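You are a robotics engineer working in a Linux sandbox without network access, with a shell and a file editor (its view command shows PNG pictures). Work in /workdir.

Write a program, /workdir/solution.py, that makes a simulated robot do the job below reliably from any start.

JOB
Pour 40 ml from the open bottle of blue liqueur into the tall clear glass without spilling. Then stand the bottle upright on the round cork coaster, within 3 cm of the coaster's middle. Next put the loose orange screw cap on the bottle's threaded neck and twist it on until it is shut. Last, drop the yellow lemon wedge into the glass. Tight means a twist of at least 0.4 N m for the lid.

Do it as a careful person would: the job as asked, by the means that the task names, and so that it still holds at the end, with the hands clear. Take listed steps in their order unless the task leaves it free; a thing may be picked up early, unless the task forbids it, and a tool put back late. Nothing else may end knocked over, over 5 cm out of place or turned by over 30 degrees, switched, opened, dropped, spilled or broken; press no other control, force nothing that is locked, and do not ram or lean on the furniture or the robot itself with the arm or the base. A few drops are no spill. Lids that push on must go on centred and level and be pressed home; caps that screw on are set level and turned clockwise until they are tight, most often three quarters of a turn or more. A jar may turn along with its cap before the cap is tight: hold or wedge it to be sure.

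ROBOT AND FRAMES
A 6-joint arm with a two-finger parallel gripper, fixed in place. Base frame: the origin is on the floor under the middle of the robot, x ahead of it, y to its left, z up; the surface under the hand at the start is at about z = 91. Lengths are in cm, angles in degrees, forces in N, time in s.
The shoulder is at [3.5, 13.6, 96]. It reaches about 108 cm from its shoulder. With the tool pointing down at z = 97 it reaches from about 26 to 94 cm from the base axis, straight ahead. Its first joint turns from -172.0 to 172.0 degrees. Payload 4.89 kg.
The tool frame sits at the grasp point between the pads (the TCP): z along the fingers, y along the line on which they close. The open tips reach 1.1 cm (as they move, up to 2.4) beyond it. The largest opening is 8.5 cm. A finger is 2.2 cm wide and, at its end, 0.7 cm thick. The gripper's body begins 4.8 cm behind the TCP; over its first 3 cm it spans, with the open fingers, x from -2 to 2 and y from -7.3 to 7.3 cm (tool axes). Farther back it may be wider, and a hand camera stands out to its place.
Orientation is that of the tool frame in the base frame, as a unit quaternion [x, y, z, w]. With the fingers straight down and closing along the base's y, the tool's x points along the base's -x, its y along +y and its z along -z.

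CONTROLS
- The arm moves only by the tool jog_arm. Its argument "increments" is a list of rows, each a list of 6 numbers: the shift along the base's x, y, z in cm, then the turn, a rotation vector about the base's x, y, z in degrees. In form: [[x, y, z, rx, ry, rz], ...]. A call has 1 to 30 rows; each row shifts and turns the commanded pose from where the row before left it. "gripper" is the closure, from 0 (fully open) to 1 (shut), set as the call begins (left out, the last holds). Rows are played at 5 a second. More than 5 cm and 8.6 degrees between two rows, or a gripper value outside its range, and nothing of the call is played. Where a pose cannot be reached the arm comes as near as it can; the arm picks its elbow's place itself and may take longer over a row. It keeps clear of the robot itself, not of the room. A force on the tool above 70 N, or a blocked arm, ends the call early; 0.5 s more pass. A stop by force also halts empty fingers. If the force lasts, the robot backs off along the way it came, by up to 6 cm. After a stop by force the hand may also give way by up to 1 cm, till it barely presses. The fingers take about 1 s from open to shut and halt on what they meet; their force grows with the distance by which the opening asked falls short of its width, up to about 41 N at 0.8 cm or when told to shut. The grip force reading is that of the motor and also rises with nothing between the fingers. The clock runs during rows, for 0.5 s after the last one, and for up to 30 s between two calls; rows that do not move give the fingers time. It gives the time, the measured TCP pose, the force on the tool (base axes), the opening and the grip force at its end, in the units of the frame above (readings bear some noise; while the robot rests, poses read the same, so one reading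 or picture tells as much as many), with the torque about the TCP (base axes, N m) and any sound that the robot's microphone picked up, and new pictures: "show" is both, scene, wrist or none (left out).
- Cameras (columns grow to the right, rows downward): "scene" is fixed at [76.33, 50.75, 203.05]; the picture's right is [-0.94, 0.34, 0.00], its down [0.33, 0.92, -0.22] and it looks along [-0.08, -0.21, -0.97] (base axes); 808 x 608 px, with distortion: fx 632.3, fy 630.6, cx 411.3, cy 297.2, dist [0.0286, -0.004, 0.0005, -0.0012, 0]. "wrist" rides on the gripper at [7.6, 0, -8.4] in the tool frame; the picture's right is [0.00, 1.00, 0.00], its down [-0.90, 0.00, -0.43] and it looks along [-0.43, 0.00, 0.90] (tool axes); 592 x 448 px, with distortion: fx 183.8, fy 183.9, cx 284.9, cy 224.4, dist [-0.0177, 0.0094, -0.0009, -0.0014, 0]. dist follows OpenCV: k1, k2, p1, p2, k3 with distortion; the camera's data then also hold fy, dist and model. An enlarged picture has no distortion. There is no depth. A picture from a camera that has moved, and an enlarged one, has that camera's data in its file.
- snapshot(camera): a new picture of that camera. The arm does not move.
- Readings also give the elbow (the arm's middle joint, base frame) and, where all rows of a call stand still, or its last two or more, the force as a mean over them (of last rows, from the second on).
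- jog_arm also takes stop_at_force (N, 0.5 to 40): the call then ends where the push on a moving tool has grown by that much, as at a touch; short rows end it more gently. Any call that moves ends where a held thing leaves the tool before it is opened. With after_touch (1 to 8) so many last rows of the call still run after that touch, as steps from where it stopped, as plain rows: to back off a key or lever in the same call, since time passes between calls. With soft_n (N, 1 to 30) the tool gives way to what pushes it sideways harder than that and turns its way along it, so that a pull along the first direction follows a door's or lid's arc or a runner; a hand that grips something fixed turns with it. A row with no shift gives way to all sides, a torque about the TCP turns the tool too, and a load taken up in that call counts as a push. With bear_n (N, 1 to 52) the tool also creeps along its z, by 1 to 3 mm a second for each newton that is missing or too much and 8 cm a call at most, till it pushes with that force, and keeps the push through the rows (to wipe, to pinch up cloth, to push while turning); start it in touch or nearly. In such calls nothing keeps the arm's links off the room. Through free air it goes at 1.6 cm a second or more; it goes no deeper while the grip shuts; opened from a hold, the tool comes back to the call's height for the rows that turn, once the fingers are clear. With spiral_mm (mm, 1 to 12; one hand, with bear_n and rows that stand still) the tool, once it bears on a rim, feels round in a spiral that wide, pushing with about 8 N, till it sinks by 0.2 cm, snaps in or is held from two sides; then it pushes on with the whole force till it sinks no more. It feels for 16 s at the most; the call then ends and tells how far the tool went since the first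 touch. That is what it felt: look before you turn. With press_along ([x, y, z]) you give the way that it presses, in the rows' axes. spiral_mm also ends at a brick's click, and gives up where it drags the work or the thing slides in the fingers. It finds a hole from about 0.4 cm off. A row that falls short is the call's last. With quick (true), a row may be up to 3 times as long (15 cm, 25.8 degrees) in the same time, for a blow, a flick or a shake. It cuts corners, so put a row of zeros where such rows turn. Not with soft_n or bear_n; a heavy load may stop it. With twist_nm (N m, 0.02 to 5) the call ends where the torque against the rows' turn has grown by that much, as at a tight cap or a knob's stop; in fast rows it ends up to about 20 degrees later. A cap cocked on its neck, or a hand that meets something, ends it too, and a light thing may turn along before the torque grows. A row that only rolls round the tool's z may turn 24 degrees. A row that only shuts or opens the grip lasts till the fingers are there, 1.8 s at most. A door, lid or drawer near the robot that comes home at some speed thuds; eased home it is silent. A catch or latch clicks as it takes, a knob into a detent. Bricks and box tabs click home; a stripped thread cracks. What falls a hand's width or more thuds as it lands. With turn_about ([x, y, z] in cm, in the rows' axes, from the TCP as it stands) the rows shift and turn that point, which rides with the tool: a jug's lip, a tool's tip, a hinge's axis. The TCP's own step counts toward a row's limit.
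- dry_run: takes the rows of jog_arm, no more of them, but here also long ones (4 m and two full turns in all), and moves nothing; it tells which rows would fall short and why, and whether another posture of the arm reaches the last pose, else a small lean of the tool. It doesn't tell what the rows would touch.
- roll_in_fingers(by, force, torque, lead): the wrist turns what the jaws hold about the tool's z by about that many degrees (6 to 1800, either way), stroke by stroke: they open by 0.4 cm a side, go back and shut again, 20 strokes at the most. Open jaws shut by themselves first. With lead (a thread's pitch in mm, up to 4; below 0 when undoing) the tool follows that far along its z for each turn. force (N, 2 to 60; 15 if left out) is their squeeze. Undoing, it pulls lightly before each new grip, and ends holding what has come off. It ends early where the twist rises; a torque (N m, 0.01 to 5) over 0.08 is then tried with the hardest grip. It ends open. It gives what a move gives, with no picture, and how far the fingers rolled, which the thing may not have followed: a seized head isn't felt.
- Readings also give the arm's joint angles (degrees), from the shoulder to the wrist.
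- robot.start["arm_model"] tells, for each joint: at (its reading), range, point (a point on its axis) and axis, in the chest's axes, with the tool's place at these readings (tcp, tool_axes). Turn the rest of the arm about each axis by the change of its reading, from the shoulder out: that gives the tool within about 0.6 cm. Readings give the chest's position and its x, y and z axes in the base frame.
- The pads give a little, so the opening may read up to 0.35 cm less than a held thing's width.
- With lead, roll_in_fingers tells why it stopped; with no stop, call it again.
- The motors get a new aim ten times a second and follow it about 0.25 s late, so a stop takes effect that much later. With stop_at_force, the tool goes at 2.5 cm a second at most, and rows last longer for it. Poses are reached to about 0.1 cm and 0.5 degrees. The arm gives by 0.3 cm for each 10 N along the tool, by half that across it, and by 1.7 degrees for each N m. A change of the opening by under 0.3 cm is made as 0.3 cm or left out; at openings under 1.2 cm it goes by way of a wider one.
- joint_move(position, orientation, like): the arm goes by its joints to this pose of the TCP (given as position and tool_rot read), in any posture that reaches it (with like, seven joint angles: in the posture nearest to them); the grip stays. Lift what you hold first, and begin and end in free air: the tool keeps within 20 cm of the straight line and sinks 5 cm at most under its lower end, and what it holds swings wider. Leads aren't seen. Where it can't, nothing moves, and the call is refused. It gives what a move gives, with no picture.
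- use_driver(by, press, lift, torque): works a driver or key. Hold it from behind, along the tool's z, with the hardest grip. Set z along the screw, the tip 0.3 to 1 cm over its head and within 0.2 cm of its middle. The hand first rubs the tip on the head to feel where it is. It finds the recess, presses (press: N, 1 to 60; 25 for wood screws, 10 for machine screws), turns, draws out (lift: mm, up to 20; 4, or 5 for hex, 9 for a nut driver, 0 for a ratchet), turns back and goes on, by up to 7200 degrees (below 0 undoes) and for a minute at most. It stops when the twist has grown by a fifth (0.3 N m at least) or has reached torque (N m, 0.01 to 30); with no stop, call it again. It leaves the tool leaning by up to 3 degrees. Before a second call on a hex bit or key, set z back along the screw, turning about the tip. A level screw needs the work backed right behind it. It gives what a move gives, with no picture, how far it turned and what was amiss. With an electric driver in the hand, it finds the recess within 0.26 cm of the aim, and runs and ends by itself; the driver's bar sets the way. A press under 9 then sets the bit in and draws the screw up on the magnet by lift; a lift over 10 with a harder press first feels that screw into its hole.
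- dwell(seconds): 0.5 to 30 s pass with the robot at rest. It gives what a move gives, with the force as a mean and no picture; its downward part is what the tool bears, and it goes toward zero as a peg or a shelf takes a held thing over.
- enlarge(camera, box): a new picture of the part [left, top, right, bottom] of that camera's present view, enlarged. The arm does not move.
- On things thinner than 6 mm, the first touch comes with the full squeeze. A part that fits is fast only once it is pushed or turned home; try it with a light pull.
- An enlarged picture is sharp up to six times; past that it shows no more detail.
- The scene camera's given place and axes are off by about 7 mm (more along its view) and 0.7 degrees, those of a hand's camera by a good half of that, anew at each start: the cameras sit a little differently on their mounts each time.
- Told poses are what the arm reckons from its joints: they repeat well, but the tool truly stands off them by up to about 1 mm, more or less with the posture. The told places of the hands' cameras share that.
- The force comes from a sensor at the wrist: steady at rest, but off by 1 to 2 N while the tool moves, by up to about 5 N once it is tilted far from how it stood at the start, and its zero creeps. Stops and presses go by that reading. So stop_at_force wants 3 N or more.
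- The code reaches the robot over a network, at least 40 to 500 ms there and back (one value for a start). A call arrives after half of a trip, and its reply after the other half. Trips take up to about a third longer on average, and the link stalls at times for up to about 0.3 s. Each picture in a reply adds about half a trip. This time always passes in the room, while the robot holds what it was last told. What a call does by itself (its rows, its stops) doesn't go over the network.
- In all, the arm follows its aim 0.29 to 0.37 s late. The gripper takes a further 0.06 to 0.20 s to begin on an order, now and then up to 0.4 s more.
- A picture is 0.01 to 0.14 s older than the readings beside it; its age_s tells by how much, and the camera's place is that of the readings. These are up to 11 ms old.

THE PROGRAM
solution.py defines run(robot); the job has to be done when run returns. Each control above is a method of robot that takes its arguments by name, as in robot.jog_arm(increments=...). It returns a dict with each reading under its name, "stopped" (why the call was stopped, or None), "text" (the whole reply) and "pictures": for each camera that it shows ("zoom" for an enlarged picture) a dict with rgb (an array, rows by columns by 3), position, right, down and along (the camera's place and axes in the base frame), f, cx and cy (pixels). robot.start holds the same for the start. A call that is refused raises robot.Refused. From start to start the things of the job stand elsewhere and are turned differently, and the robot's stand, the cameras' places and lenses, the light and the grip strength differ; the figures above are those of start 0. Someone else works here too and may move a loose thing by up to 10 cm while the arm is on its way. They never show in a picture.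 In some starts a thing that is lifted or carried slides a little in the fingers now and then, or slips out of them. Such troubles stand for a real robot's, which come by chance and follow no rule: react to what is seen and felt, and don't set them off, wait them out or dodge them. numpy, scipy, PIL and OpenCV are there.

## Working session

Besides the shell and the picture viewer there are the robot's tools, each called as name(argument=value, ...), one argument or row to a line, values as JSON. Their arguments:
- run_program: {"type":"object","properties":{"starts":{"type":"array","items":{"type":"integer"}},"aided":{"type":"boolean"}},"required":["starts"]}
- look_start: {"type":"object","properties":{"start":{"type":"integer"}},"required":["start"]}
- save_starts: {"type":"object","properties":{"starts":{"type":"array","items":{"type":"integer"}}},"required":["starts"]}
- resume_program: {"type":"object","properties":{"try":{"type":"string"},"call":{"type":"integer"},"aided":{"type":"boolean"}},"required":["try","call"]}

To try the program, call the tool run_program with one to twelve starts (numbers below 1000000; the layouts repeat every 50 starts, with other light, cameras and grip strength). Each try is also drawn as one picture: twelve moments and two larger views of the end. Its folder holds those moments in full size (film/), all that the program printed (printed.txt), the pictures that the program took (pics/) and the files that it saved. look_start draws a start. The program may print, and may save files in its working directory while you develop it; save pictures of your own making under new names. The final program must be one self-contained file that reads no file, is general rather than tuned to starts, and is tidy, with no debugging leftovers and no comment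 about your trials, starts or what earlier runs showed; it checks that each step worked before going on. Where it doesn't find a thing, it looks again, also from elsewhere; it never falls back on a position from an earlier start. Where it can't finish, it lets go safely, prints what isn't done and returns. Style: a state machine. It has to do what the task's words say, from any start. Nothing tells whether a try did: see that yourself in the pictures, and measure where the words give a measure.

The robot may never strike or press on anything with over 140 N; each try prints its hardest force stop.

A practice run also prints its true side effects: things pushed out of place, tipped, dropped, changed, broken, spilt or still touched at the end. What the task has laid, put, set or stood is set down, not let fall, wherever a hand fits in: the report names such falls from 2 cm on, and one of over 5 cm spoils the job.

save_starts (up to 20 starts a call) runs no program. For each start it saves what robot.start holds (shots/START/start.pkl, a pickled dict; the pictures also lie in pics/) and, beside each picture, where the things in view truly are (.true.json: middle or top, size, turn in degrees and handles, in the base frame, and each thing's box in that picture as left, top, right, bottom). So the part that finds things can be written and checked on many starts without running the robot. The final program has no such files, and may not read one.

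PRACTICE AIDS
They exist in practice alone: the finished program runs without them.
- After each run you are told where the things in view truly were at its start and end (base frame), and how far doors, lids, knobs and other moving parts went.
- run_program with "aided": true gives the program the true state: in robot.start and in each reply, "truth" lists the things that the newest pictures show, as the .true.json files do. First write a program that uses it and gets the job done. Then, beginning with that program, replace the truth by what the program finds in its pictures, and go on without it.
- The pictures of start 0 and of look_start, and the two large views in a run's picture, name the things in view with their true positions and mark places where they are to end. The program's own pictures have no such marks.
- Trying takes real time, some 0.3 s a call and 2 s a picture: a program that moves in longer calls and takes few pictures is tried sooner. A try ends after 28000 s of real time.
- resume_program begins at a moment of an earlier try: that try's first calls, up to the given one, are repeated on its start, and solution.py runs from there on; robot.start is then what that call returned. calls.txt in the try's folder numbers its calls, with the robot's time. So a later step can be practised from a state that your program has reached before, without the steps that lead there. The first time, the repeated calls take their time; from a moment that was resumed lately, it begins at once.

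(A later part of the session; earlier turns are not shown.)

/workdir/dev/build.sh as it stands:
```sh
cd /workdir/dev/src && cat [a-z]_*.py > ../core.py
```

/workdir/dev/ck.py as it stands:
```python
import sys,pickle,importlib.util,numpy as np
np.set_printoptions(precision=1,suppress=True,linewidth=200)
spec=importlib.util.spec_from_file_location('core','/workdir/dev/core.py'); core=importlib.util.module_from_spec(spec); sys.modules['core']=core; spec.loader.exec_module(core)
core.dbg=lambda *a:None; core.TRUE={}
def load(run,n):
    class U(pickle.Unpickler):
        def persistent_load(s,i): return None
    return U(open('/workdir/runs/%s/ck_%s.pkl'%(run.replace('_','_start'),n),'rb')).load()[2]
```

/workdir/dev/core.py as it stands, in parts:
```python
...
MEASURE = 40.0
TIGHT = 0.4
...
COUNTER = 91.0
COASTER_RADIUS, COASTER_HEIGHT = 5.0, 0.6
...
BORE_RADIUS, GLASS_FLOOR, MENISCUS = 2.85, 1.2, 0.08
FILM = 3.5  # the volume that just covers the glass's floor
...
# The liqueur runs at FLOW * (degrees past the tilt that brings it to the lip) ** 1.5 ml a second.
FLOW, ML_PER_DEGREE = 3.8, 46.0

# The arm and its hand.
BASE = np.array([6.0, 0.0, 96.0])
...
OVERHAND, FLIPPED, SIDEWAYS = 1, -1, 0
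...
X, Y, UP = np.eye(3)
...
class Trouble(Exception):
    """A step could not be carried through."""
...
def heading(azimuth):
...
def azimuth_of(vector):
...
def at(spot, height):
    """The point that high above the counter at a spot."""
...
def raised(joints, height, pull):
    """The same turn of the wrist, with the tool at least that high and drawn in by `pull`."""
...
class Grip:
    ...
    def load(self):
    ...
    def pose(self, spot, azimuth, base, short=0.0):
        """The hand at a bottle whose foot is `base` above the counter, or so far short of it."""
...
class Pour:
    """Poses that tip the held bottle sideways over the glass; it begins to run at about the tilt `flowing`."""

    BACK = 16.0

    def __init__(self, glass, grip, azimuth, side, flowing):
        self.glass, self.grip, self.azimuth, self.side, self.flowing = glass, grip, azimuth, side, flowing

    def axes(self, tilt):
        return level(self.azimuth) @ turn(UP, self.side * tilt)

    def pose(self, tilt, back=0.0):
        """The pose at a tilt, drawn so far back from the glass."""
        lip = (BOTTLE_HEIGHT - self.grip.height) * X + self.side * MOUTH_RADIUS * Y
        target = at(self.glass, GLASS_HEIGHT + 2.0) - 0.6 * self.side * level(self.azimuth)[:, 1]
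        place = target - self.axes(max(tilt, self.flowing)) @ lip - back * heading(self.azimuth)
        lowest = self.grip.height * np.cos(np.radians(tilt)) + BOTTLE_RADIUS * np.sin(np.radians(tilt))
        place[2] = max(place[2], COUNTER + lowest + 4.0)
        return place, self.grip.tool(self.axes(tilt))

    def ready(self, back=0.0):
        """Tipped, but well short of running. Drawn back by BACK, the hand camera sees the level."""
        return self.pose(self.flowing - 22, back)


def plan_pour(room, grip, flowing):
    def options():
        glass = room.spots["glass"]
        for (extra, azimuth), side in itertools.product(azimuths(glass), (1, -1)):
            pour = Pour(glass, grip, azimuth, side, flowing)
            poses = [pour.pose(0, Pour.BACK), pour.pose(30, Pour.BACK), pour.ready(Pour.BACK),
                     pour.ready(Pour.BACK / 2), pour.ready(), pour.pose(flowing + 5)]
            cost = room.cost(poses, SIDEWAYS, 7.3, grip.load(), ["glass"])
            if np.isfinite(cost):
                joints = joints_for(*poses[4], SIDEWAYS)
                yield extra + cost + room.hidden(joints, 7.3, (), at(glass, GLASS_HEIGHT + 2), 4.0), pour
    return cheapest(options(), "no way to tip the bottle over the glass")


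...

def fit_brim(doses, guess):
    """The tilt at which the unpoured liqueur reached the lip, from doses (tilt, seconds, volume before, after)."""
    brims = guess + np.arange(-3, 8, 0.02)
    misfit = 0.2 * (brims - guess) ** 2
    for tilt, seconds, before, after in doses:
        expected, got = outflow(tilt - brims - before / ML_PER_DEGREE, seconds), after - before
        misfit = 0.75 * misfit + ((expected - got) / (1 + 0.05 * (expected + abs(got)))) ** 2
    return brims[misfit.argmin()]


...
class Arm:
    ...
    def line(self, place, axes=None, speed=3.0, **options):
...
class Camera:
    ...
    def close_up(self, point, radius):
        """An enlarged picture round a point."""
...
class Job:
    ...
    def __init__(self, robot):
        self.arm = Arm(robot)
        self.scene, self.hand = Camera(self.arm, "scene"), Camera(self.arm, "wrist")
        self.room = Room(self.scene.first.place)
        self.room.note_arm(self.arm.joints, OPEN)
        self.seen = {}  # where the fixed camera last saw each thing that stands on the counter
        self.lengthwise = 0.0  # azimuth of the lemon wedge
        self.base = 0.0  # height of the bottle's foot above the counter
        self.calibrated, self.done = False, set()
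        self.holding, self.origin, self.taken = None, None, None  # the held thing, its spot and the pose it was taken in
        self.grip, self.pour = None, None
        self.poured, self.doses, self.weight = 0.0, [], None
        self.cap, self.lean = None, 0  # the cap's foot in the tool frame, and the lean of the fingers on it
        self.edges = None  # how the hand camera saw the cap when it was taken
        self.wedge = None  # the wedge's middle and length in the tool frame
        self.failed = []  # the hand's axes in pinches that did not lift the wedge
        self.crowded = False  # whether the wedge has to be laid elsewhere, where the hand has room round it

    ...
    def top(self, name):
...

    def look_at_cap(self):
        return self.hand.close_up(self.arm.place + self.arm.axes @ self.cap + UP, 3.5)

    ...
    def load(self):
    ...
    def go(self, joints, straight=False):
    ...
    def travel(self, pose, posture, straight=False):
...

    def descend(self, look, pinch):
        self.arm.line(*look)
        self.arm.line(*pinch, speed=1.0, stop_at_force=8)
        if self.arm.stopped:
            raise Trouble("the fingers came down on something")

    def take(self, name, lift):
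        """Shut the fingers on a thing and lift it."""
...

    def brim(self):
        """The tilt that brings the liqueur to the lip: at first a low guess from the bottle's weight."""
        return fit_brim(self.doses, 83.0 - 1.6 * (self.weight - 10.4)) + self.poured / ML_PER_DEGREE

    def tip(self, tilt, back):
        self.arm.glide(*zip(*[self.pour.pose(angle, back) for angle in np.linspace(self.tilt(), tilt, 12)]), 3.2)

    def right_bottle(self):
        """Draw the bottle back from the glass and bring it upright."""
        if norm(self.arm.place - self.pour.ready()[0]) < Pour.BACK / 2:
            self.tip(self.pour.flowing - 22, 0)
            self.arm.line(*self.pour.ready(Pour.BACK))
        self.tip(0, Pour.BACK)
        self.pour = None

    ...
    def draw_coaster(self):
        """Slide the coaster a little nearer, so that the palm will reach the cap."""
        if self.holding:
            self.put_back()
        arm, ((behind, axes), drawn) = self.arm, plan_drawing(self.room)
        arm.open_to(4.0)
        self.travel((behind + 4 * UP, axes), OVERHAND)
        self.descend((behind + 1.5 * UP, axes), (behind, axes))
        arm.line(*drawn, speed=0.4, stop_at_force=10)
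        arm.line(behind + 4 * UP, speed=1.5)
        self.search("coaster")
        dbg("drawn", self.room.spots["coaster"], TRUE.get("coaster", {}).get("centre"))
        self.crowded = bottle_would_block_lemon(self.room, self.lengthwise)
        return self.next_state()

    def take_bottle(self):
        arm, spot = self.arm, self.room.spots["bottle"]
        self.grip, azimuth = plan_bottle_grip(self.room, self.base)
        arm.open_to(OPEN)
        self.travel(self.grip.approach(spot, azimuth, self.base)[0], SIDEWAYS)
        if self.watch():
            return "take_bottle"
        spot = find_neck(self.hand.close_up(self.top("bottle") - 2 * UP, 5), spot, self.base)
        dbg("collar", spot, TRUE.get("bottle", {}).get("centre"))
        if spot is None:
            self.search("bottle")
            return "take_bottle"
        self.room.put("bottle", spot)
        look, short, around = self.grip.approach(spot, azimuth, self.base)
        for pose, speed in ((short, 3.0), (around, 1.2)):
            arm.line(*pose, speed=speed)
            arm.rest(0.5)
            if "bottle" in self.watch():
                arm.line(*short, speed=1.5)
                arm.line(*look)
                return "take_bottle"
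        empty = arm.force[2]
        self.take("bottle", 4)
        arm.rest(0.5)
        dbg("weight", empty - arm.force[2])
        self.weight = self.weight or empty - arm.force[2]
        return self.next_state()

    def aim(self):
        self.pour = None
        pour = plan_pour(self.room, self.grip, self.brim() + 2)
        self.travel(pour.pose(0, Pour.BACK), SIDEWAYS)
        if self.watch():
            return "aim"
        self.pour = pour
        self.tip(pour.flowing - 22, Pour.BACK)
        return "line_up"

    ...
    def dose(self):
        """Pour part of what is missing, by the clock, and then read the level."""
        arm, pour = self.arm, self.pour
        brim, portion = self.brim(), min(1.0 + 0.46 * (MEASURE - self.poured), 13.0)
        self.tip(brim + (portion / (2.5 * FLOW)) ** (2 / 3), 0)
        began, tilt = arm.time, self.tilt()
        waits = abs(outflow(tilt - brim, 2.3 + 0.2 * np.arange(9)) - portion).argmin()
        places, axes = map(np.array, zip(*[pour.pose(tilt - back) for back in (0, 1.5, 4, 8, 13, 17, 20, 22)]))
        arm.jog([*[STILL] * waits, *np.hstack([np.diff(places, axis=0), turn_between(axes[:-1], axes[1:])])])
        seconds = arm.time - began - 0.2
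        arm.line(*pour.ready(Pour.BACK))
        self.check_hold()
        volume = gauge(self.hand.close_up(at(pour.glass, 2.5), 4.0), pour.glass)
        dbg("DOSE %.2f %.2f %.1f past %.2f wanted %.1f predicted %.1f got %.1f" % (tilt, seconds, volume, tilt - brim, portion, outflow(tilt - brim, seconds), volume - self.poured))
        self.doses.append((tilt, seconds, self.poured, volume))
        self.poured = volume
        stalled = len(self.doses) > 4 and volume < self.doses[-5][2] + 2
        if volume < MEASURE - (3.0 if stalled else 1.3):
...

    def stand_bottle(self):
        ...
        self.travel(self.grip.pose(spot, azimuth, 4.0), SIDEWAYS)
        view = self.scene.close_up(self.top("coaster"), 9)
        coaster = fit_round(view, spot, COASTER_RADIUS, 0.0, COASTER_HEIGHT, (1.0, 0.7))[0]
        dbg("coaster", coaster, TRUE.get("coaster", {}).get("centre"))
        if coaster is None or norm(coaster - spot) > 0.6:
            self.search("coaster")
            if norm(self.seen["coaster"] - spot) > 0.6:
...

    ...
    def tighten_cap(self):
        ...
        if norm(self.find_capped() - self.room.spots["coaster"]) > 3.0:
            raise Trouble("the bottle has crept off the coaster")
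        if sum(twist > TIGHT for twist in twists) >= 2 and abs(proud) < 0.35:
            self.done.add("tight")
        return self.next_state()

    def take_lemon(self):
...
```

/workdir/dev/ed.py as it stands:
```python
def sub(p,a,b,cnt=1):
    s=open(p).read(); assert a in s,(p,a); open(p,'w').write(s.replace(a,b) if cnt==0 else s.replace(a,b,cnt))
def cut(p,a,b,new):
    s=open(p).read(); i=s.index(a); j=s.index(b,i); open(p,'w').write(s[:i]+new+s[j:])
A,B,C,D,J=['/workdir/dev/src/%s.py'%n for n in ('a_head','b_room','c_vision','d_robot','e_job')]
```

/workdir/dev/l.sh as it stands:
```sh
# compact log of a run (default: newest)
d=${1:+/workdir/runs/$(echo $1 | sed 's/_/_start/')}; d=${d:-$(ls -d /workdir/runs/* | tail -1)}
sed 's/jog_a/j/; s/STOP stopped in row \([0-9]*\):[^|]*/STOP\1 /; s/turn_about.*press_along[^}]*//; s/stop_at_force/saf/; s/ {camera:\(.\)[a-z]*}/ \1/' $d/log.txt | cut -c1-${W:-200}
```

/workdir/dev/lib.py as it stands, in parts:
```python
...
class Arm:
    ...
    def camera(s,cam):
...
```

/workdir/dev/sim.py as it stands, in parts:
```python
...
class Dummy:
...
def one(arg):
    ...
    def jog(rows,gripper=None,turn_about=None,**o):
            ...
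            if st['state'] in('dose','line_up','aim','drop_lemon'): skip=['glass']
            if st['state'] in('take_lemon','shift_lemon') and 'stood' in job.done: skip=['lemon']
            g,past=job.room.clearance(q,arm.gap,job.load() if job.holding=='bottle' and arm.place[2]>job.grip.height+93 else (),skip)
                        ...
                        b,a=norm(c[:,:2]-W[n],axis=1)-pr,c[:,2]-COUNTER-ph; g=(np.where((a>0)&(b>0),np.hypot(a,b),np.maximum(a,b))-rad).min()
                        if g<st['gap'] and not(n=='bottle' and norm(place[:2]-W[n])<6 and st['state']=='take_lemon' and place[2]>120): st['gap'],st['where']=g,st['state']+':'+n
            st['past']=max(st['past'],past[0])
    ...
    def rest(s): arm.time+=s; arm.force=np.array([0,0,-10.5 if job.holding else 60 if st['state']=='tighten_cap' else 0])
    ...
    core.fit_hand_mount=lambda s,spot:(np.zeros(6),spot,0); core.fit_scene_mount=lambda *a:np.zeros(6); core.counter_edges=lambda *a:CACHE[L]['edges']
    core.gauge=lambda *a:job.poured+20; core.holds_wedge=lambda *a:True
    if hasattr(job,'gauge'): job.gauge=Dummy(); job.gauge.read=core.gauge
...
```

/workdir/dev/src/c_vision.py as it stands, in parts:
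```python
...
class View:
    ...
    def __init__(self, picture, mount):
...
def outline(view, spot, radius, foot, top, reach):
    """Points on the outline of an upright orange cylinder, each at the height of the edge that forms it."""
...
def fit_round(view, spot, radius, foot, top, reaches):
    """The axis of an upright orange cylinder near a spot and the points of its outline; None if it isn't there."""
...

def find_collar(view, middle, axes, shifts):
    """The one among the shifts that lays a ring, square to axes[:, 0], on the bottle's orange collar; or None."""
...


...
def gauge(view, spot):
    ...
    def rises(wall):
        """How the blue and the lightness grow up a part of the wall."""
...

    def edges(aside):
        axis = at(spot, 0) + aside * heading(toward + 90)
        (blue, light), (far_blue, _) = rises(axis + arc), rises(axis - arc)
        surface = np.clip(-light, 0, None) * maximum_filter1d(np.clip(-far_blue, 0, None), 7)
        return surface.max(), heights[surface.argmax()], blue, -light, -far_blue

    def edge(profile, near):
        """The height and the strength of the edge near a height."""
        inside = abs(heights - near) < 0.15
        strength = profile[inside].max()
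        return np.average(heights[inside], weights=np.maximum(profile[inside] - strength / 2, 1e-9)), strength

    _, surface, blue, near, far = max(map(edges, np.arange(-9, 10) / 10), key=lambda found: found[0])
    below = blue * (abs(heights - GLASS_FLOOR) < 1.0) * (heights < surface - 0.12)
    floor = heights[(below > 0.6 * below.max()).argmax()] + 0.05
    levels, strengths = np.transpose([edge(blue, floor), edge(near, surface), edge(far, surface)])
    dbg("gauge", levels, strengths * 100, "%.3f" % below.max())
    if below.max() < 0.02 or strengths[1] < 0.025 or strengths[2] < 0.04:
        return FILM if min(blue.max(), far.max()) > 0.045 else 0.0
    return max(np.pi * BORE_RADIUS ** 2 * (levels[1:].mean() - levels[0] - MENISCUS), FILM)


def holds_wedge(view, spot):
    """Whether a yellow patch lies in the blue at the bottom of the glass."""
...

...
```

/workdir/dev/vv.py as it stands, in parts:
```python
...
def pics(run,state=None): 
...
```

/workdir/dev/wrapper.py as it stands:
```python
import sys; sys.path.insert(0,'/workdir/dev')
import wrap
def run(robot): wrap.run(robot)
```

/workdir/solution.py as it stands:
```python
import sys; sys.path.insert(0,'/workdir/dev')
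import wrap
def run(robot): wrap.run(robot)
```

```bash
cd /workdir/dev; cat > e2.py <<'E'
from ed import *
cut(C,'    def edges(aside):','def holds_wedge','''    def edges(aside):
        axis = at(spot, 0) + aside * heading(toward + 90)
        (blue, light), (far_blue, _) = rises(axis + arc), rises(axis - arc)
        return blue, np.maximum(-light, 0), maximum_filter1d(np.maximum(-far_blue, 0), 7)

    def middle(profile, index):
        inside = abs(heights - heights[index]) < 0.15
        return np.average(heights[inside], weights=np.maximum(profile[inside] - profile[inside].max() / 2, 1e-9))

    blue, near, far = max(map(edges, np.arange(-9, 10) / 10), key=lambda found: (found[1] * found[2]).max())
    surface = (near * far).argmax()
    floor = blue * (abs(heights - GLASS_FLOOR) < 1.0) * (heights < heights[surface] - 0.12)
    dbg("gauge %.2f floor %.3f near %.3f far %.3f" % (heights[surface], floor.max(), near[surface], far[surface]))
    if floor.max() < 0.02 or near[surface] < 0.03 or far[surface] < 0.04:
        return FILM if min(blue.max(), far.max()) > 0.045 else 0.0
    depth = middle(near, surface) - middle(blue, (floor > 0.6 * floor.max()).argmax() + 2)
    return max(np.pi * BORE_RADIUS ** 2 * (depth - MENISCUS), FILM)


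''')
sub(A,'''FLOW, ML_PER_DEGREE = 3.8, 46.0
''','''FLOW, ML_PER_DEGREE = 3.8, 46.0
FULL, FLOWING, READY = 81.5, 84.0, 62.0  # tilts: where a full bottle begins to run, a usual one, and well short
''')
sub(B,'''    """Poses that tip the held bottle sideways over the glass; it begins to run at about the tilt `flowing`."""''','''    """Poses that tip the held bottle sideways over the glass."""''')
sub(B,'''    def __init__(self, glass, grip, azimuth, side, flowing):
        self.glass, self.grip, self.azimuth, self.side, self.flowing = glass, grip, azimuth, side, flowing''','''    def __init__(self, glass, grip, azimuth, side):
        self.glass, self.grip, self.azimuth, self.side = glass, grip, azimuth, side''')
sub(B,'max(tilt, self.flowing)','max(tilt, FLOWING)')
sub(B,'self.pose(self.flowing - 22, back)','self.pose(READY, back)')
sub(B,'def plan_pour(room, grip, flowing):','def plan_pour(room, grip):')
sub(B,'Pour(glass, grip, azimuth, side, flowing)','Pour(glass, grip, azimuth, side)')
sub(B,'pour.pose(flowing + 5)','pour.pose(FLOWING + 5)')
sub(B,'def fit_brim(doses, guess):','def fit_brim(doses):')
sub(B,'''    brims = guess + np.arange(-3, 8, 0.02)
    misfit = 0.2 * (brims - guess) ** 2''','''    brims = FULL + np.arange(-3, 10, 0.02)
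    misfit = 0.1 * (brims - FULL) ** 2''')
cut(J,'    def brim(self):','    def tip(','')
sub(J,'self.tip(self.pour.flowing - 22, 0)','self.tip(READY, 0)')
sub(J,'self.poured, self.doses, self.weight = 0.0, [], None','self.poured, self.doses = 0.0, []')
sub(J,'''        empty = arm.force[2]
        self.take("bottle", 4)
        arm.rest(0.5)
        dbg("weight", empty - arm.force[2])
        self.weight = self.weight or empty - arm.force[2]
''','''        self.take("bottle", 4)
''')
sub(J,'plan_pour(self.room, self.grip, self.brim() + 2)','plan_pour(self.room, self.grip)')
sub(J,'self.tip(pour.flowing - 22, Pour.BACK)','self.tip(READY, Pour.BACK)')
sub(J,'brim, portion = self.brim(), min(1.0 + 0.46 * (MEASURE - self.poured), 13.0)','brim, portion = fit_brim(self.doses) + self.poured / ML_PER_DEGREE, 0.9 + 0.44 * (MEASURE - self.poured)')
sub(J,'''stalled = len(self.doses) > 4 and volume < self.doses[-5][2] + 2''','''stalled = len(self.doses) > 5 and volume < self.doses[-6][2] + 2''')
sub(J,'''        self.descend((behind + 1.5 * UP, axes), (behind, axes))
        arm.line(*drawn, speed=0.4, stop_at_force=10)
        arm.line(behind + 4 * UP, speed=1.5)
''','''        self.descend((behind + 1.5 * UP, axes), (behind, axes))
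        if self.coaster_in_place(self.hand):
            arm.line(*drawn, speed=0.4, stop_at_force=10)
        arm.line(behind + 4 * UP, speed=1.5)
''')
sub(J,'''        view = self.scene.close_up(self.top("coaster"), 9)
        coaster = fit_round(view, spot, COASTER_RADIUS, 0.0, COASTER_HEIGHT, (1.0, 0.7))[0]
        dbg("coaster", coaster, TRUE.get("coaster", {}).get("centre"))
        if coaster is None or norm(coaster - spot) > 0.6:
''','''        if not self.coaster_in_place(self.scene):
''')
sub(J,'''    def look_at_cap(self):''','''    def coaster_in_place(self, camera):
        spot, view = self.room.spots["coaster"], camera.close_up(self.top("coaster"), 9)
        found = fit_round(view, spot, COASTER_RADIUS, 0.0, COASTER_HEIGHT, (1.0, 0.7))[0]
        dbg("coaster", found, TRUE.get("coaster", {}).get("centre"))
        return found is not None and norm(found - spot) < 0.6

    def look_at_cap(self):''')
sub(J,'''            raise Trouble("the bottle has crept off the coaster")
        if sum(twist > TIGHT for twist in twists) >= 2 and abs(proud) < 0.35:
            self.done.add("tight")
''','''            raise Trouble("the bottle has crept off the coaster")
        if sum(twist > TIGHT for twist in twists) >= 2 and abs(proud) < 0.35:
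            self.done.add("tight")
            self.go(raised(arm.joints, COUNTER + 40, 10), straight=True)
''')
sub('/workdir/dev/sim.py',"if g<st['gap'] and not(n=='bottle' and norm(place[:2]-W[n])<6 and st['state']=='take_lemon' and place[2]>120): st","if g<st['gap']: st")
sub('/workdir/dev/sim.py',"            if st['state'] in('take_lemon','shift_lemon') and","            if 'tight' in job.done and st['state']=='tighten_cap': skip=[]\n            if st['state'] in('take_lemon','shift_lemon') and")
E
python e2.py; sh build.sh; OMP_NUM_THREADS=1 python g8.py; python - <<'E'
import pickle,numpy as np
R=pickle.load(open('/workdir/dev/g8.pkl','rb'))
for run,D in R:
    E=np.array([d[4] for d in D]); old=np.array([d[2] for d in D]); bad=(np.ptp(E,axis=1)>1.8)|(abs(E[:,2]-old)>3)
    if bad.any(): print(run[:3]+run[9:],' '.join('#%d old %.1f %s'%(D[i][3],old[i],E[i].round(1)) for i in np.flatnonzero(bad))[:130])
E
OMP_NUM_THREADS=1 python sim.py "range(50)" "[0]" | cut -c1-150
```

```text
042122 #59 old 2.0 [5.7 5.9 5.8] #66 old 14.8 [18.6 19.3 18.9] #80 old 34.2 [36.9 38.3 37.5] #87 old 39.3 [41.9 43.4 42.5]
042128 #33 old 0.0 [3.5 3.5 3.5]
043128 #53 old 0.0 [3.5 3.5 3.5]
044122 #124 old 1.5 [5.2 5.5 5.3] #138 old 20.4 [23.6 24.4 23.9] #145 old 23.5 [26.6 27.5 27. ] #173 old 34.7 [38.7 40.2 39.3] #180 old 3
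044131 #55 old 0.0 [3.5 3.5 3.5]
045100 #38 old 3.5 [0. 0. 0.]
045106 #36 old 3.5 [0. 0. 0.]
045110 #46 old 26.0 [23.1 24.  23. ]
046115 #43 old 5.1 [7.8 8.2 8.1]
046122 #60 old 3.5 [3.5 3.5 0. ] #67 old 7.7 [12.2 12.7 12.4]
051116 #36 old 0.0 [0.  3.5 0. ]
051119 #81 old 34.7 [38.1 39.5 38.8]
054120 #41 old 3.5 [7.7 8.1 8. ]
054122 #51 old 0.0 [3.5 3.5 3.5]
054126 #68 old 41.0 [41.8 43.5 41.6]
054129 #35 old 18.3 [0. 0. 0.] #41 old 16.6 [0. 0. 0.] #47 old 22.5 [3.5 3.5 3.5]
20/0 ok grip(16.3, 12) gap 0.1 take_bottle:glass past 0 cpu 2 
33/0 ok grip(12.0, 0) gap 0.3 take_bottle:glass past 5 cpu 2 
50 of 50
```

```bash
cd /workdir/dev; cat > e3.py <<'E'
from ed import *
sub(J,'''        self.travel((behind + 4 * UP, axes), OVERHAND)
        self.descend((behind + 1.5 * UP, axes), (behind, axes))
        if self.coaster_in_place(self.hand):
            arm.line(*drawn, speed=0.4, stop_at_force=10)
''','''        self.travel((behind + 4 * UP, axes), OVERHAND)
        arm.line(behind + 1.5 * UP, axes)
        if self.coaster_in_place(self.hand):
            self.descend((behind, axes))
            arm.line(*drawn, speed=0.4, stop_at_force=10)
''')
sub(J,'''    def descend(self, look, pinch):
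        self.arm.line(*look)
        self.arm.line(*pinch, speed=1.0, stop_at_force=8)
''','''    def descend(self, *poses):
        for pose in poses[:-1]:
            self.arm.line(*pose)
        self.arm.line(*poses[-1], speed=1.0, stop_at_force=8)
''')
E
python e3.py; sh build.sh; cp wrapper.py ../solution.py
```

```text
(no output)
```

run_program(
  starts=[122,129,130,104,108,109,117,118,148,149],
  aided=true,
)

```text
start 122: the program ran to its end; ended at 108 s after 53 calls; force stops 0; side effects: none; picture: runs/055_start122/film.png
truly, at the start (base frame, cm): blue curacao bottle middle [43.3, 32.7, 105.9], turned 64.0 degrees; tall glass middle [97.6, 37.7, 98.5], turned 128.0 degrees; coaster middle [81.9, 28.9, 91.3], turned -173.0 degrees; lemon wedge middle [96.9, 23.4, 91.9], turned 151.0 degrees
truly, at the end (base frame, cm): blue curacao bottle middle [43.3, 32.7, 105.9], turned 64.0 degrees; tall glass middle [97.6, 37.7, 98.5], turned 128.0 degrees; coaster middle [81.9, 28.9, 91.3], turned -173.0 degrees; lemon wedge middle [96.9, 23.4, 91.9], turned 151.0 degrees; lime wedge middle [93.6, 8.5, 91.9], turned -135.0 degrees; lid middle [60.8, 11.3, 92.2], turned -135.0 degrees
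truly, parts that move: top bar sink unit drawer slides from 0 (shut) to 475 (open) mm: 0 at the start, 0 to 0 on the way, 0 at the end
Not done: pour the measure; stand the bottle on the coaster; put the cap on; twist the cap tight; drop the lemon wedge into the glass

start 129: the program ran to its end; ended at 286 s after 142 calls; force stops 0; side effects: none; picture: runs/055_start129/film.png
truly, at the start (base frame, cm): blue curacao bottle middle [42.1, 44.1, 105.9], turned 118.0 degrees; tall glass middle [94.6, 32.0, 98.5], turned -122.0 degrees; coaster middle [68.2, 4.5, 91.3], turned 121.0 degrees; lemon wedge middle [89.0, 19.5, 91.9], turned -74.0 degrees
truly, at the end (base frame, cm): blue curacao bottle middle [68.0, 4.4, 106.5], turned 82.0 degrees; tall glass middle [94.6, 32.0, 98.5], turned -122.0 degrees; coaster middle [68.2, 4.5, 91.3], turned 119.0 degrees; lid middle [68.0, 4.4, 120.5], turned 71.0 degrees; lime wedge middle [93.6, -0.5, 91.9], turned -135.0 degrees
truly, parts that move: top bar sink unit drawer slides from 0 (shut) to 475 (open) mm: 0 at the start, 0 to 0 on the way, 0 at the end; second bar sink unit drawer slides from 0 (shut) to 475 (open) mm: 0 at the start, 0 to 0 on the way, 0 at the end
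Done, with 39 ml in the glass.

start 130: the program ran to its end; ended at 280 s after 123 calls; force stops 0; side effects: none; picture: runs/055_start130/film.png
truly, at the start (base frame, cm): blue curacao bottle middle [70.3, 53.9, 105.9], turned 128.0 degrees; tall glass middle [74.9, 23.8, 98.5], turned -165.0 degrees; coaster middle [60.6, 32.6, 91.3], turned -19.0 degrees; lemon wedge middle [85.1, 23.4, 91.9], turned -118.0 degrees
truly, at the end (base frame, cm): blue curacao bottle middle [60.5, 32.6, 106.5], turned 98.0 degrees; tall glass middle [74.9, 23.8, 98.5], turned -165.0 degrees; coaster middle [60.6, 32.6, 91.3], turned -22.0 degrees; lemon wedge middle [74.6, 23.3, 93.1], turned 124.0 degrees; lid middle [60.5, 32.6, 120.5], turned 87.0 degrees; lime wedge middle [90.6, 12.6, 91.9], turned -135.0 degrees
truly, parts that move: top bar sink unit drawer slides from 0 (shut) to 475 (open) mm: 0 at the start, 0 to 0 on the way, 0 at the end; second bar sink unit drawer slides from 0 (shut) to 475 (open) mm: 0 at the start, 0 to 0 on the way, 0 at the end
Done, with 41 ml in the glass.

start 104: the program ran to its end; ended at 272 s after 116 calls; force stops 0; side effects: none; picture: runs/055_start104/film.png
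truly, at the start (base frame, cm): blue curacao bottle middle [47.6, 31.2, 105.9], turned 5.0 degrees; tall glass middle [91.5, 37.2, 98.5], turned 91.0 degrees; coaster middle [65.0, 44.1, 91.3], turned -9.0 degrees; lemon wedge middle [68.3, 30.2, 91.9], turned 37.0 degrees
truly, at the end (base frame, cm): blue curacao bottle middle [65.1, 44.3, 106.5], turned 29.0 degrees; tall glass middle [91.5, 37.2, 98.5], turned 91.0 degrees; coaster middle [65.0, 44.1, 91.3], turned -12.0 degrees; lid middle [65.1, 44.3, 120.5], turned 2.0 degrees; lime wedge middle [97.9, 12.9, 91.9], turned -135.0 degrees
truly, parts that move: top bar sink unit drawer slides from 0 (shut) to 475 (open) mm: 0 at the start, 0 to 0 on the way, 0 at the end; second bar sink unit drawer slides from 0 (shut) to 475 (open) mm: 0 at the start, 0 to 0 on the way, 0 at the end
Done, with 40 ml in the glass.

start 108: the program ran to its end; ended at 324 s after 134 calls; force stops 0; side effects: none; picture: runs/055_start108/film.png
truly, at the start (base frame, cm): blue curacao bottle middle [41.3, 25.6, 105.9], turned 113.0 degrees; tall glass middle [85.1, 23.5, 98.5], turned -174.0 degrees; coaster middle [57.7, 35.4, 91.3], turned 51.0 degrees; lemon wedge middle [94.5, 0.1, 91.9], turned -12.0 degrees
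truly, at the end (base frame, cm): blue curacao bottle middle [57.9, 35.0, 106.5], turned 10.0 degrees; tall glass middle [85.1, 23.5, 98.5], turned -174.0 degrees; coaster middle [57.7, 35.3, 91.3], turned 48.0 degrees; lid middle [57.9, 35.0, 120.5], turned 62.0 degrees
truly, parts that move: top bar sink unit drawer slides from 0 (shut) to 475 (open) mm: 0 at the start, 0 to 0 on the way, 0 at the end; second bar sink unit drawer slides from 0 (shut) to 475 (open) mm: 0 at the start, 0 to 0 on the way, 0 at the end
Done, with 40 ml in the glass.

start 109: the program ran to its end; ended at 345 s after 165 calls; force stops 0; side effects: none; picture: runs/055_start109/film.png
truly, at the start (base frame, cm): blue curacao bottle middle [37.9, 44.7, 105.9], turned 5.0 degrees; tall glass middle [92.1, 36.3, 98.5], turned 116.0 degrees; coaster middle [75.2, 25.0, 91.3], turned 129.0 degrees; lemon wedge middle [92.0, 12.6, 91.9], turned -7.0 degrees
truly, at the end (base frame, cm): blue curacao bottle middle [68.4, 28.9, 106.5], turned -166.0 degrees; tall glass middle [92.1, 36.3, 98.5], turned 116.0 degrees; coaster middle [69.2, 29.3, 91.3], turned 122.0 degrees; lid middle [68.4, 28.8, 120.5], turned 52.0 degrees; lime wedge middle [99.9, 0.3, 91.9], turned -135.0 degrees
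truly, parts that move: top bar sink unit drawer slides from 0 (shut) to 475 (open) mm: 0 at the start, 0 to 0 on the way, 0 at the end; second bar sink unit drawer slides from 0 (shut) to 475 (open) mm: 0 at the start, 0 to 0 on the way, 0 at the end
Done, with 42 ml in the glass.

start 117: the program ran to its end; ended at 310 s after 143 calls; force stops 0; side effects: none; picture: runs/055_start117/film.png
truly, at the start (base frame, cm): blue curacao bottle middle [60.9, 57.3, 105.9], turned -3.0 degrees; tall glass middle [81.5, 38.7, 98.5], turned -83.0 degrees; coaster middle [68.7, 46.6, 91.3], turned -41.0 degrees; lemon wedge middle [74.5, 14.5, 91.9], turned -170.0 degrees
truly, at the end (base frame, cm): blue curacao bottle middle [69.1, 41.5, 106.5], turned -55.0 degrees; tall glass middle [81.5, 38.7, 98.5], turned -83.0 degrees; coaster middle [69.0, 41.4, 91.3], turned -47.0 degrees; lemon wedge middle [81.6, 38.1, 93.1], turned 112.0 degrees; lid middle [69.1, 41.5, 120.5], turned -47.0 degrees
truly, parts that move: top bar sink unit drawer slides from 0 (shut) to 475 (open) mm: 0 at the start, 0 to 0 on the way, 0 at the end; second bar sink unit drawer slides from 0 (shut) to 475 (open) mm: 0 at the start, 0 to 0 on the way, 0 at the end
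Done, with 39 ml in the glass.

start 118: the program ran to its end; ended at 293 s after 121 calls; force stops 0; side effects: none; picture: runs/055_start118/film.png
truly, at the start (base frame, cm): blue curacao bottle middle [48.9, 57.0, 105.9], turned 72.0 degrees; tall glass middle [40.4, 26.9, 98.5], turned -180.0 degrees; coaster middle [25.7, 36.5, 91.3], turned 34.0 degrees; lemon wedge middle [73.9, -12.9, 91.9], turned -115.0 degrees
truly, at the end (base frame, cm): blue curacao bottle middle [25.9, 37.0, 106.5], turned 168.0 degrees; tall glass middle [40.4, 26.9, 98.5], turned -180.0 degrees; coaster middle [25.7, 36.6, 91.3], turned 31.0 degrees; lemon wedge middle [40.9, 27.0, 93.1], turned 162.0 degrees; lid middle [25.9, 37.0, 120.5], turned 73.0 degrees
truly, parts that move: top bar sink unit drawer slides from 0 (shut) to 475 (open) mm: 0 at the start, 0 to 0 on the way, 0 at the end; second bar sink unit drawer slides from 0 (shut) to 475 (open) mm: 0 at the start, 0 to 0 on the way, 0 at the end
Done, with 40 ml in the glass.

start 148: the program ran to its end; ended at 313 s after 155 calls; force stops 0; side effects: none; picture: runs/055_start148/film.png
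truly, at the start (base frame, cm): blue curacao bottle middle [54.3, 59.4, 105.9], turned 28.0 degrees; tall glass middle [98.9, 33.5, 98.5], turned 112.0 degrees; coaster middle [73.7, 40.2, 91.3], turned -66.0 degrees; lemon wedge middle [86.6, 10.3, 91.9], turned -8.0 degrees
truly, at the end (base frame, cm): blue curacao bottle middle [71.8, 38.5, 106.5], turned -8.0 degrees; tall glass middle [98.9, 33.5, 98.5], turned 112.0 degrees; coaster middle [71.3, 38.8, 91.3], turned -69.0 degrees; lid middle [71.8, 38.5, 120.5], turned -46.0 degrees; lime wedge middle [101.2, 16.2, 91.9], turned -135.0 degrees
truly, parts that move: top bar sink unit drawer slides from 0 (shut) to 475 (open) mm: 0 at the start, 0 to 0 on the way, 0 at the end; second bar sink unit drawer slides from 0 (shut) to 475 (open) mm: 0 at the start, 0 to 0 on the way, 0 at the end
Done, with 41 ml in the glass.

start 149: the program ran to its end; ended at 310 s after 143 calls; force stops 0; side effects: none; picture: runs/055_start149/film.png
truly, at the start (base frame, cm): blue curacao bottle middle [39.5, 53.8, 105.9], turned -26.0 degrees; tall glass middle [82.5, 21.9, 98.5], turned -34.0 degrees; coaster middle [59.4, 52.9, 91.3], turned -120.0 degrees; lemon wedge middle [87.7, -7.7, 91.9], turned -132.0 degrees
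truly, at the end (base frame, cm): blue curacao bottle middle [59.3, 52.8, 106.5], turned -77.0 degrees; tall glass middle [82.5, 21.9, 98.5], turned -34.0 degrees; coaster middle [59.3, 52.9, 91.3], turned -126.0 degrees
truly, parts that move: top bar sink unit drawer slides from 0 (shut) to 475 (open) mm: 0 at the start, 0 to 0 on the way, 0 at the end; second bar sink unit drawer slides from 0 (shut) to 475 (open) mm: 0 at the start, 0 to 0 on the way, 0 at the end
Done, with 41 ml in the glass.
```

```bash
cd /workdir/dev; N=6 sh q.sh 055; W=150 sh l.sh 055_122 | sed -n '17,27p'; python vv.py 2 450 055_122:$(grep -B1 "> coaster" ../runs/055_start122/log.txt | grep -o "#[0-9]*" | tr -d '#' | head -2 | paste -sd,)
```

```text
== 055_start104: pourx4 CAP LEMON 
   ml: 16.3 22.3 33.6 39.9   [ 0. 0.52 0.47] proud   yellow 0.086 
SLID lemon [14.33 1.12 5.63] tilt 102 call 113
== 055_start108: pourx7 CAP LEMON 
   ml: 0.0 3.5 19.3 24.6 31.1 37.9 39.6   [0. 0.45 0.47] proud -0.15  yellow 0.045 
coaster None [57.7, 35.4, 91.3]
== 055_start109: survey calibratex2 pourx11 CAP LEMON 
   ml: 0.0 0.0 0.0 14.4 26.7 32.6 33.4 37.3 37.7 38.1 41.6   [0. 0.41 0.43 0.44 0.48] proud   yellow 0.102 
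MOVED coaster [75.2 25. 91.3] [71.8 27.4 91.3] tilt 0 hand [75.86, 24.96, 98.0]
MOVED coaster [71.8 27.4 91.3] [70.3 28.6 91.3] tilt 0 hand None
MOVED coaster [70.3 28.6 91.3] [69.1 29.4 91.3] tilt 0 hand [75.89, 24.96, 97.96]
SLID bottle [ 2.42 -0.09 -0.12] tilt 84 call 47
SLID bottle [ 1.77 -0.07 -0.31] tilt 65 call 60
SLID bottle [ 1.36 -0.08 -0.32] tilt 64 call 78
== 055_start117: draw_coaster pourx7 CAP LEMON 
   ml: 3.5 16.6 27.5 31.4 33.4 37.2 39.4   [0. 0.26 0.36 0.41 0.54 0.48] proud -0.12  yellow 0.177 
MOVED coaster [68.7 46.6 91.3] [68.9 42.9 91.3] tilt 0 hand [72.47, 51.24, 97.66]
MOVED coaster [68.9 42.9 91.3] [69. 41.4 91.3] tilt 0 hand [72.5, 51.35, 95.22]
coaster None [69.0, 41.4, 91.3]
SLID lemon [15.47 -0.26 3.74] tilt 117 call 140
== 055_start118: pourx5 CAP LEMON 
   ml: 17.2 25.9 34.0 37.7 40.0   [0. 0.47 0.49] proud   yellow 0.147 
coaster None [25.7, 36.5, 91.3]
SLID lemon [12.06 0.02 11.56] tilt 120 call 118
== 055_start122: draw_coasterx6 give_up 
   ml:   
coaster None [81.9, 28.9, 91.3]
coaster None [81.9, 28.9, 91.3]
coaster None [81.9, 28.9, 91.3]
coaster None [81.9, 28.9, 91.3]
coaster None [81.9, 28.9, 91.3]
coaster None [81.9, 28.9, 91.3]
== 055_start129: pourx8 CAP LEMON 
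   ml: 0.0 0.0 5.9 19.4 26.4 33.3 34.9 38.8   [0. 0.46 0.51] proud -0.10  yellow 0.055 
SLID bottle [ 2.94 -0.12 -0.23] tilt 0 call 81
glass None [94.6, 32.0, 98.5]
search glass
SLID lemon [10.01 -0.2 13.27] tilt 131 call 139
== 055_start130: pourx6 CAP LEMON 
   ml: 3.5 19.0 28.7 35.7 38.7 40.7   [0. 0.46 0.48] proud -0.12  yellow 0.148 
SLID lemon [14.77 0.08 6.41] tilt 120 call 120
== 055_start148: draw_coaster pourx8 CAP LEMON 
   ml: 0.0 0.0 16.4 21.7 26.7 33.4 38.1 40.8   [0. 0.37 0.67 0.49] proud -0.14  yellow 0.052 
MOVED coaster [73.7 40.2 91.3] [71.4 38.8 91.3] tilt 0 hand [75.65, 41.29, 93.65]
SLID bottle [ 2.62 -0.08 0.02] tilt 86 call 52
SLID bottle [ 2.3 -0.04 -0.05] tilt 65 call 59
SLID bottle [2.19 0.13 0.56] tilt 0 call 90
glass None [98.9, 33.5, 98.5]
search glass
== 055_start149: pourx7 CAP LEMON 
   ml: 0.0 3.5 9.9 26.8 31.6 34.7 40.6   [0. 0.24 0.39 0.42 0.44 0.52] proud -0.10  yellow 0.152 
SLID bottle [ 2.86 -0.13 0.28] tilt 0 call 75
glass None [82.5, 21.9, 98.5]
search glass
STATE draw_coaster call 11
  #12 j3 {gripper:0.53} t24.0 p[63.45,4.49,131.0] F[-0.13,-0.14,-0.37] T[0.02,0.01,-0.03] g4.04 
  #13 j15 t28.1 p[87.6,30.94,97.68] F[-0.3,-0.5,0.3] T[0.09,-0.04,-0.01] g4.04 
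  #14 j4 t29.8 p[87.51,30.99,95.24] F[-0.3,-0.4,0.6] T[0.07,-0.01,-0.01] g4.04 
  #15 enlar w 
   > coaster None [81.9, 28.9, 91.3]
  #16 j5 t32.0 p[87.48,30.98,97.65] F[-0.5,-0.4,-0.8] T[0.05,-0.1,-0.04] g4.04 
   > search coaster
  #17 j14 t35.9 p[78.34,3.61,131.01] F[0.4,-0.4,-0.1] T[0.06,0.04,-0.02] g4.04 
  #18 enlar s 
   > found coaster [82.01 28.88] [81.9, 28.9, 91.3]
```

View /workdir/dev/m.jpg

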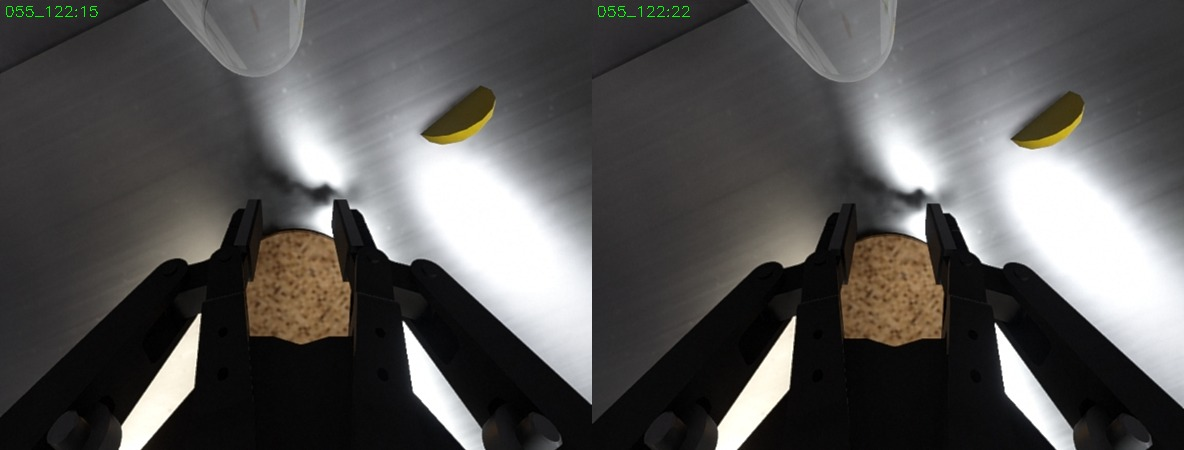

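```bash
cd /workdir/dev; cat > e4.py <<'E'
from ed import *
sub(C,'''def find_collar(''','''def coaster_edge_shows(view, spot, beside):
    """Whether the edge of a coaster at a spot shows where it is nearest to a point beside it."""
    outward = outline(view, spot, COASTER_RADIUS, 0.0, COASTER_HEIGHT, 1.0)[:, :2] - spot
    near = outward @ heading(azimuth_of(beside[:2] - spot))[:2] > 0.92 * norm(outward, axis=1)
    return (near & (abs(norm(outward, axis=1) - COASTER_RADIUS) < 0.5)).sum() >= 6


def find_collar(''')
cut(J,'    def coaster_in_place(','    def look_at_cap','')
sub(J,'''        if not self.coaster_in_place(self.scene):
''','''        view = self.scene.close_up(self.top("coaster"), 9)
        coaster = fit_round(view, spot, COASTER_RADIUS, 0.0, COASTER_HEIGHT, (1.0, 0.7))[0]
        dbg("coaster", coaster, TRUE.get("coaster", {}).get("centre"))
        if coaster is None or norm(coaster - spot) > 0.6:
''')
sub(J,'''        if self.coaster_in_place(self.hand):
''','''        if coaster_edge_shows(self.hand.close_up(self.top("coaster"), 9), self.room.spots["coaster"], behind):
''')
sub('/workdir/dev/sim.py',"core.holds_wedge=lambda *a:True","core.holds_wedge=core.coaster_edge_shows=lambda *a:True")
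E
python e4.py; sh build.sh; python - <<'E'
from vv import *
for run in('055_start122','055_start117','055_start148'):
    for n in pics(run,'draw_coaster')[:3:2]:
        v=view(run,n); spot=v.d['spots']['coaster']; b=v.d['tool'][0]
        o=outline(v,spot,5.0,0,.6,1.0)[:,:2]-spot; near=o@heading(azimuth_of(b[:2]-spot))[:2]>.92*norm(o,axis=1)
        print(run,n,coaster_edge_shows(v,spot,b),norm(o[near],axis=1)-5,[coaster_edge_shows(v,spot+2*heading(a)[:2],b+2*heading(a)) for a in range(0,360,45)])
E
W=150 sh l.sh 055_109 | sed -n '2,22p'; grep -A12 "STATE drop_lemon" ../runs/055_start129/log.txt | cut -c1-150; python vv.py 3 400 055_129:$(grep -B1 "> glass None" ../runs/055_start129/log.txt | grep -o "#[0-9]*" | tr -d '#') 055_148:$(grep -B1 "> glass None" ../runs/055_start148/log.txt | grep -o "#[0-9]*" | tr -d '#') 055_149:$(grep -B1 "> glass None" ../runs/055_start149/log.txt | grep -o "#[0-9]*" | tr -d '#')
```

```text
055_start122 15 True [-0.26 -0.27 -0.27 -0.27 -0.24 -0.24 -0.24 -0.21 -0.18 -0.14 -0.16 -0.16] [np.False_, np.False_, np.False_, np.False_, np.False_, np.False_, np.True_, np.False_]
055_start122 22 True [-0.29 -0.29 -0.29 -0.29 -0.24 -0.22 -0.21 -0.18 -0.16 -0.14 -0.14] [np.False_, np.False_, np.False_, np.False_, np.False_, np.False_, np.True_, np.False_]
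055_start117 15 False [] [np.False_, np.False_, np.False_, np.False_, np.False_, np.False_, np.False_, np.False_]
055_start148 15 True [-0.26 -0.28 -0.27 -0.27 -0.26 -0.26 -0.24 -0.23 -0.2  -0.2  -0.2  -0.2 ] [np.False_, np.False_, np.False_, np.True_, np.False_, np.False_, np.True_, np.False_]
STATE calibrate call 0
  #1 j17 t6.4 p[77.88,23.93,111.98] F[-0.4,0.1,-0.1] T[-0.03,-0.07,-0.01] g8.53  |cap 71.4,14.9,92.2 y-135 t0 |lime 99.9,0.3,91.9 y-135 t0
  #2 enlar w 
  #3 j8 t8.9 p[75.86,24.96,98.0] F[0.2,-0.4,0.7] T[0.05,0.03,0.01] g8.53  |coaster 71.8,27.4,91.3 y128 t0
   > MOVED coaster [75.2 25.  91.3] [71.8 27.4 91.3] tilt 0 hand [75.86, 24.96, 98.0]
  #4 enlar w  |coaster 70.3,28.6,91.3 y128 t0
   > MOVED coaster [71.8 27.4 91.3] [70.3 28.6 91.3] tilt 0 hand None
  #5 j9 t11.7 p[75.89,24.96,97.96] F[0.1,-0.2,0.4] T[0.04,0.02,0.0] g8.53  |coaster 69.1,29.4,91.3 y129 t0
   > MOVED coaster [70.3 28.6 91.3] [69.1 29.4 91.3] tilt 0 hand [75.89, 24.96, 97.96]
  #6 j4 t13.3 p[75.84,24.91,98.01] F[0.1,0.0,0.3] T[-0.02,0.03,0.02] g8.53 
  #7 enlar w 
   > search coaster
  #8 j13 t17.0 p[65.38,2.36,130.97] F[0.5,0.0,0.1] T[-0.01,0.09,-0.03] g8.53 
  #9 enlar s 
   > found coaster [69.62 29.81] [69.1, 29.4, 91.3]
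STATE calibrate call 9
  #10 j17 t22.0 p[70.77,14.25,122.02] F[-0.2,0.0,0.0] T[0.01,-0.02,0.01] g8.53 
  #11 j17 t26.2 p[71.85,28.07,111.94] F[0.3,-0.1,0.2] T[0.0,0.05,0.01] g8.53 
  #12 enlar w 
  #13 j8 t28.7 p[69.75,29.2,98.06] F[0.0,0.2,0.4] T[-0.02,0.0,0.0] g8.53 
  #14 enlar w 
STATE drop_lemon call 130
  #131 jog_a25 t265.7 p[92.71,32.74,114.89] F[1.3,-1.3,-0.2] T[0.14,0.12,0.05] g1.68  |lemon 94.2,32.0,113.4 y-1 t74
  #132 jog_a7 t267.8 p[92.75,32.74,109.92] F[1.7,-1.2,0.6] T[0.18,0.23,0.05] g1.68  |lemon 94.2,32.0,108.4 y0 t75
  #133 enlar {camera:scene} 
   > glass None [94.6, 32.0, 98.5]
  #134 jog_a5 t269.5 p[92.67,32.69,114.88] F[0.9,-1.1,-0.6] T[0.12,0.05,0.05] g1.68  |lemon 94.1,31.9,113.4 y-1 t75
   > search glass
  #135 jog_a15 t273.4 p[90.81,1.29,131.01] F[0.9,-0.8,-0.9] T[0.06,0.05,-0.01] g1.68  |lemon 91.9,0.1,129.5 y-21 t75
  #136 enlar {camera:scene} 
   > found glass [94.16 32.21] [94.6, 32.0, 98.5]
  #137 jog_a15 t277.4 p[92.7,32.76,114.87] F[1.3,-1.3,-0.1] T[0.17,0.11,0.05] g1.68  |lemon 94.1,32.0,113.4 y0 t75
  #138 jog_a7 t279.4 p[92.65,32.71,109.91] F[1.6,-1.6,-0.3] T[0.18,0.15,0.08] g1.68  |lemon 94.1,32.0,108.4 y-2 t75
  #139 jog_a3 {gripper:0.51} t281.1 p[92.74,32.67,109.9] F[1.33,-1.12,-0.07] T[0.17,0.14,0.08] g4.2 heard: thud  |lemon 93.5,32.3,93.3 y-171 t131
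```

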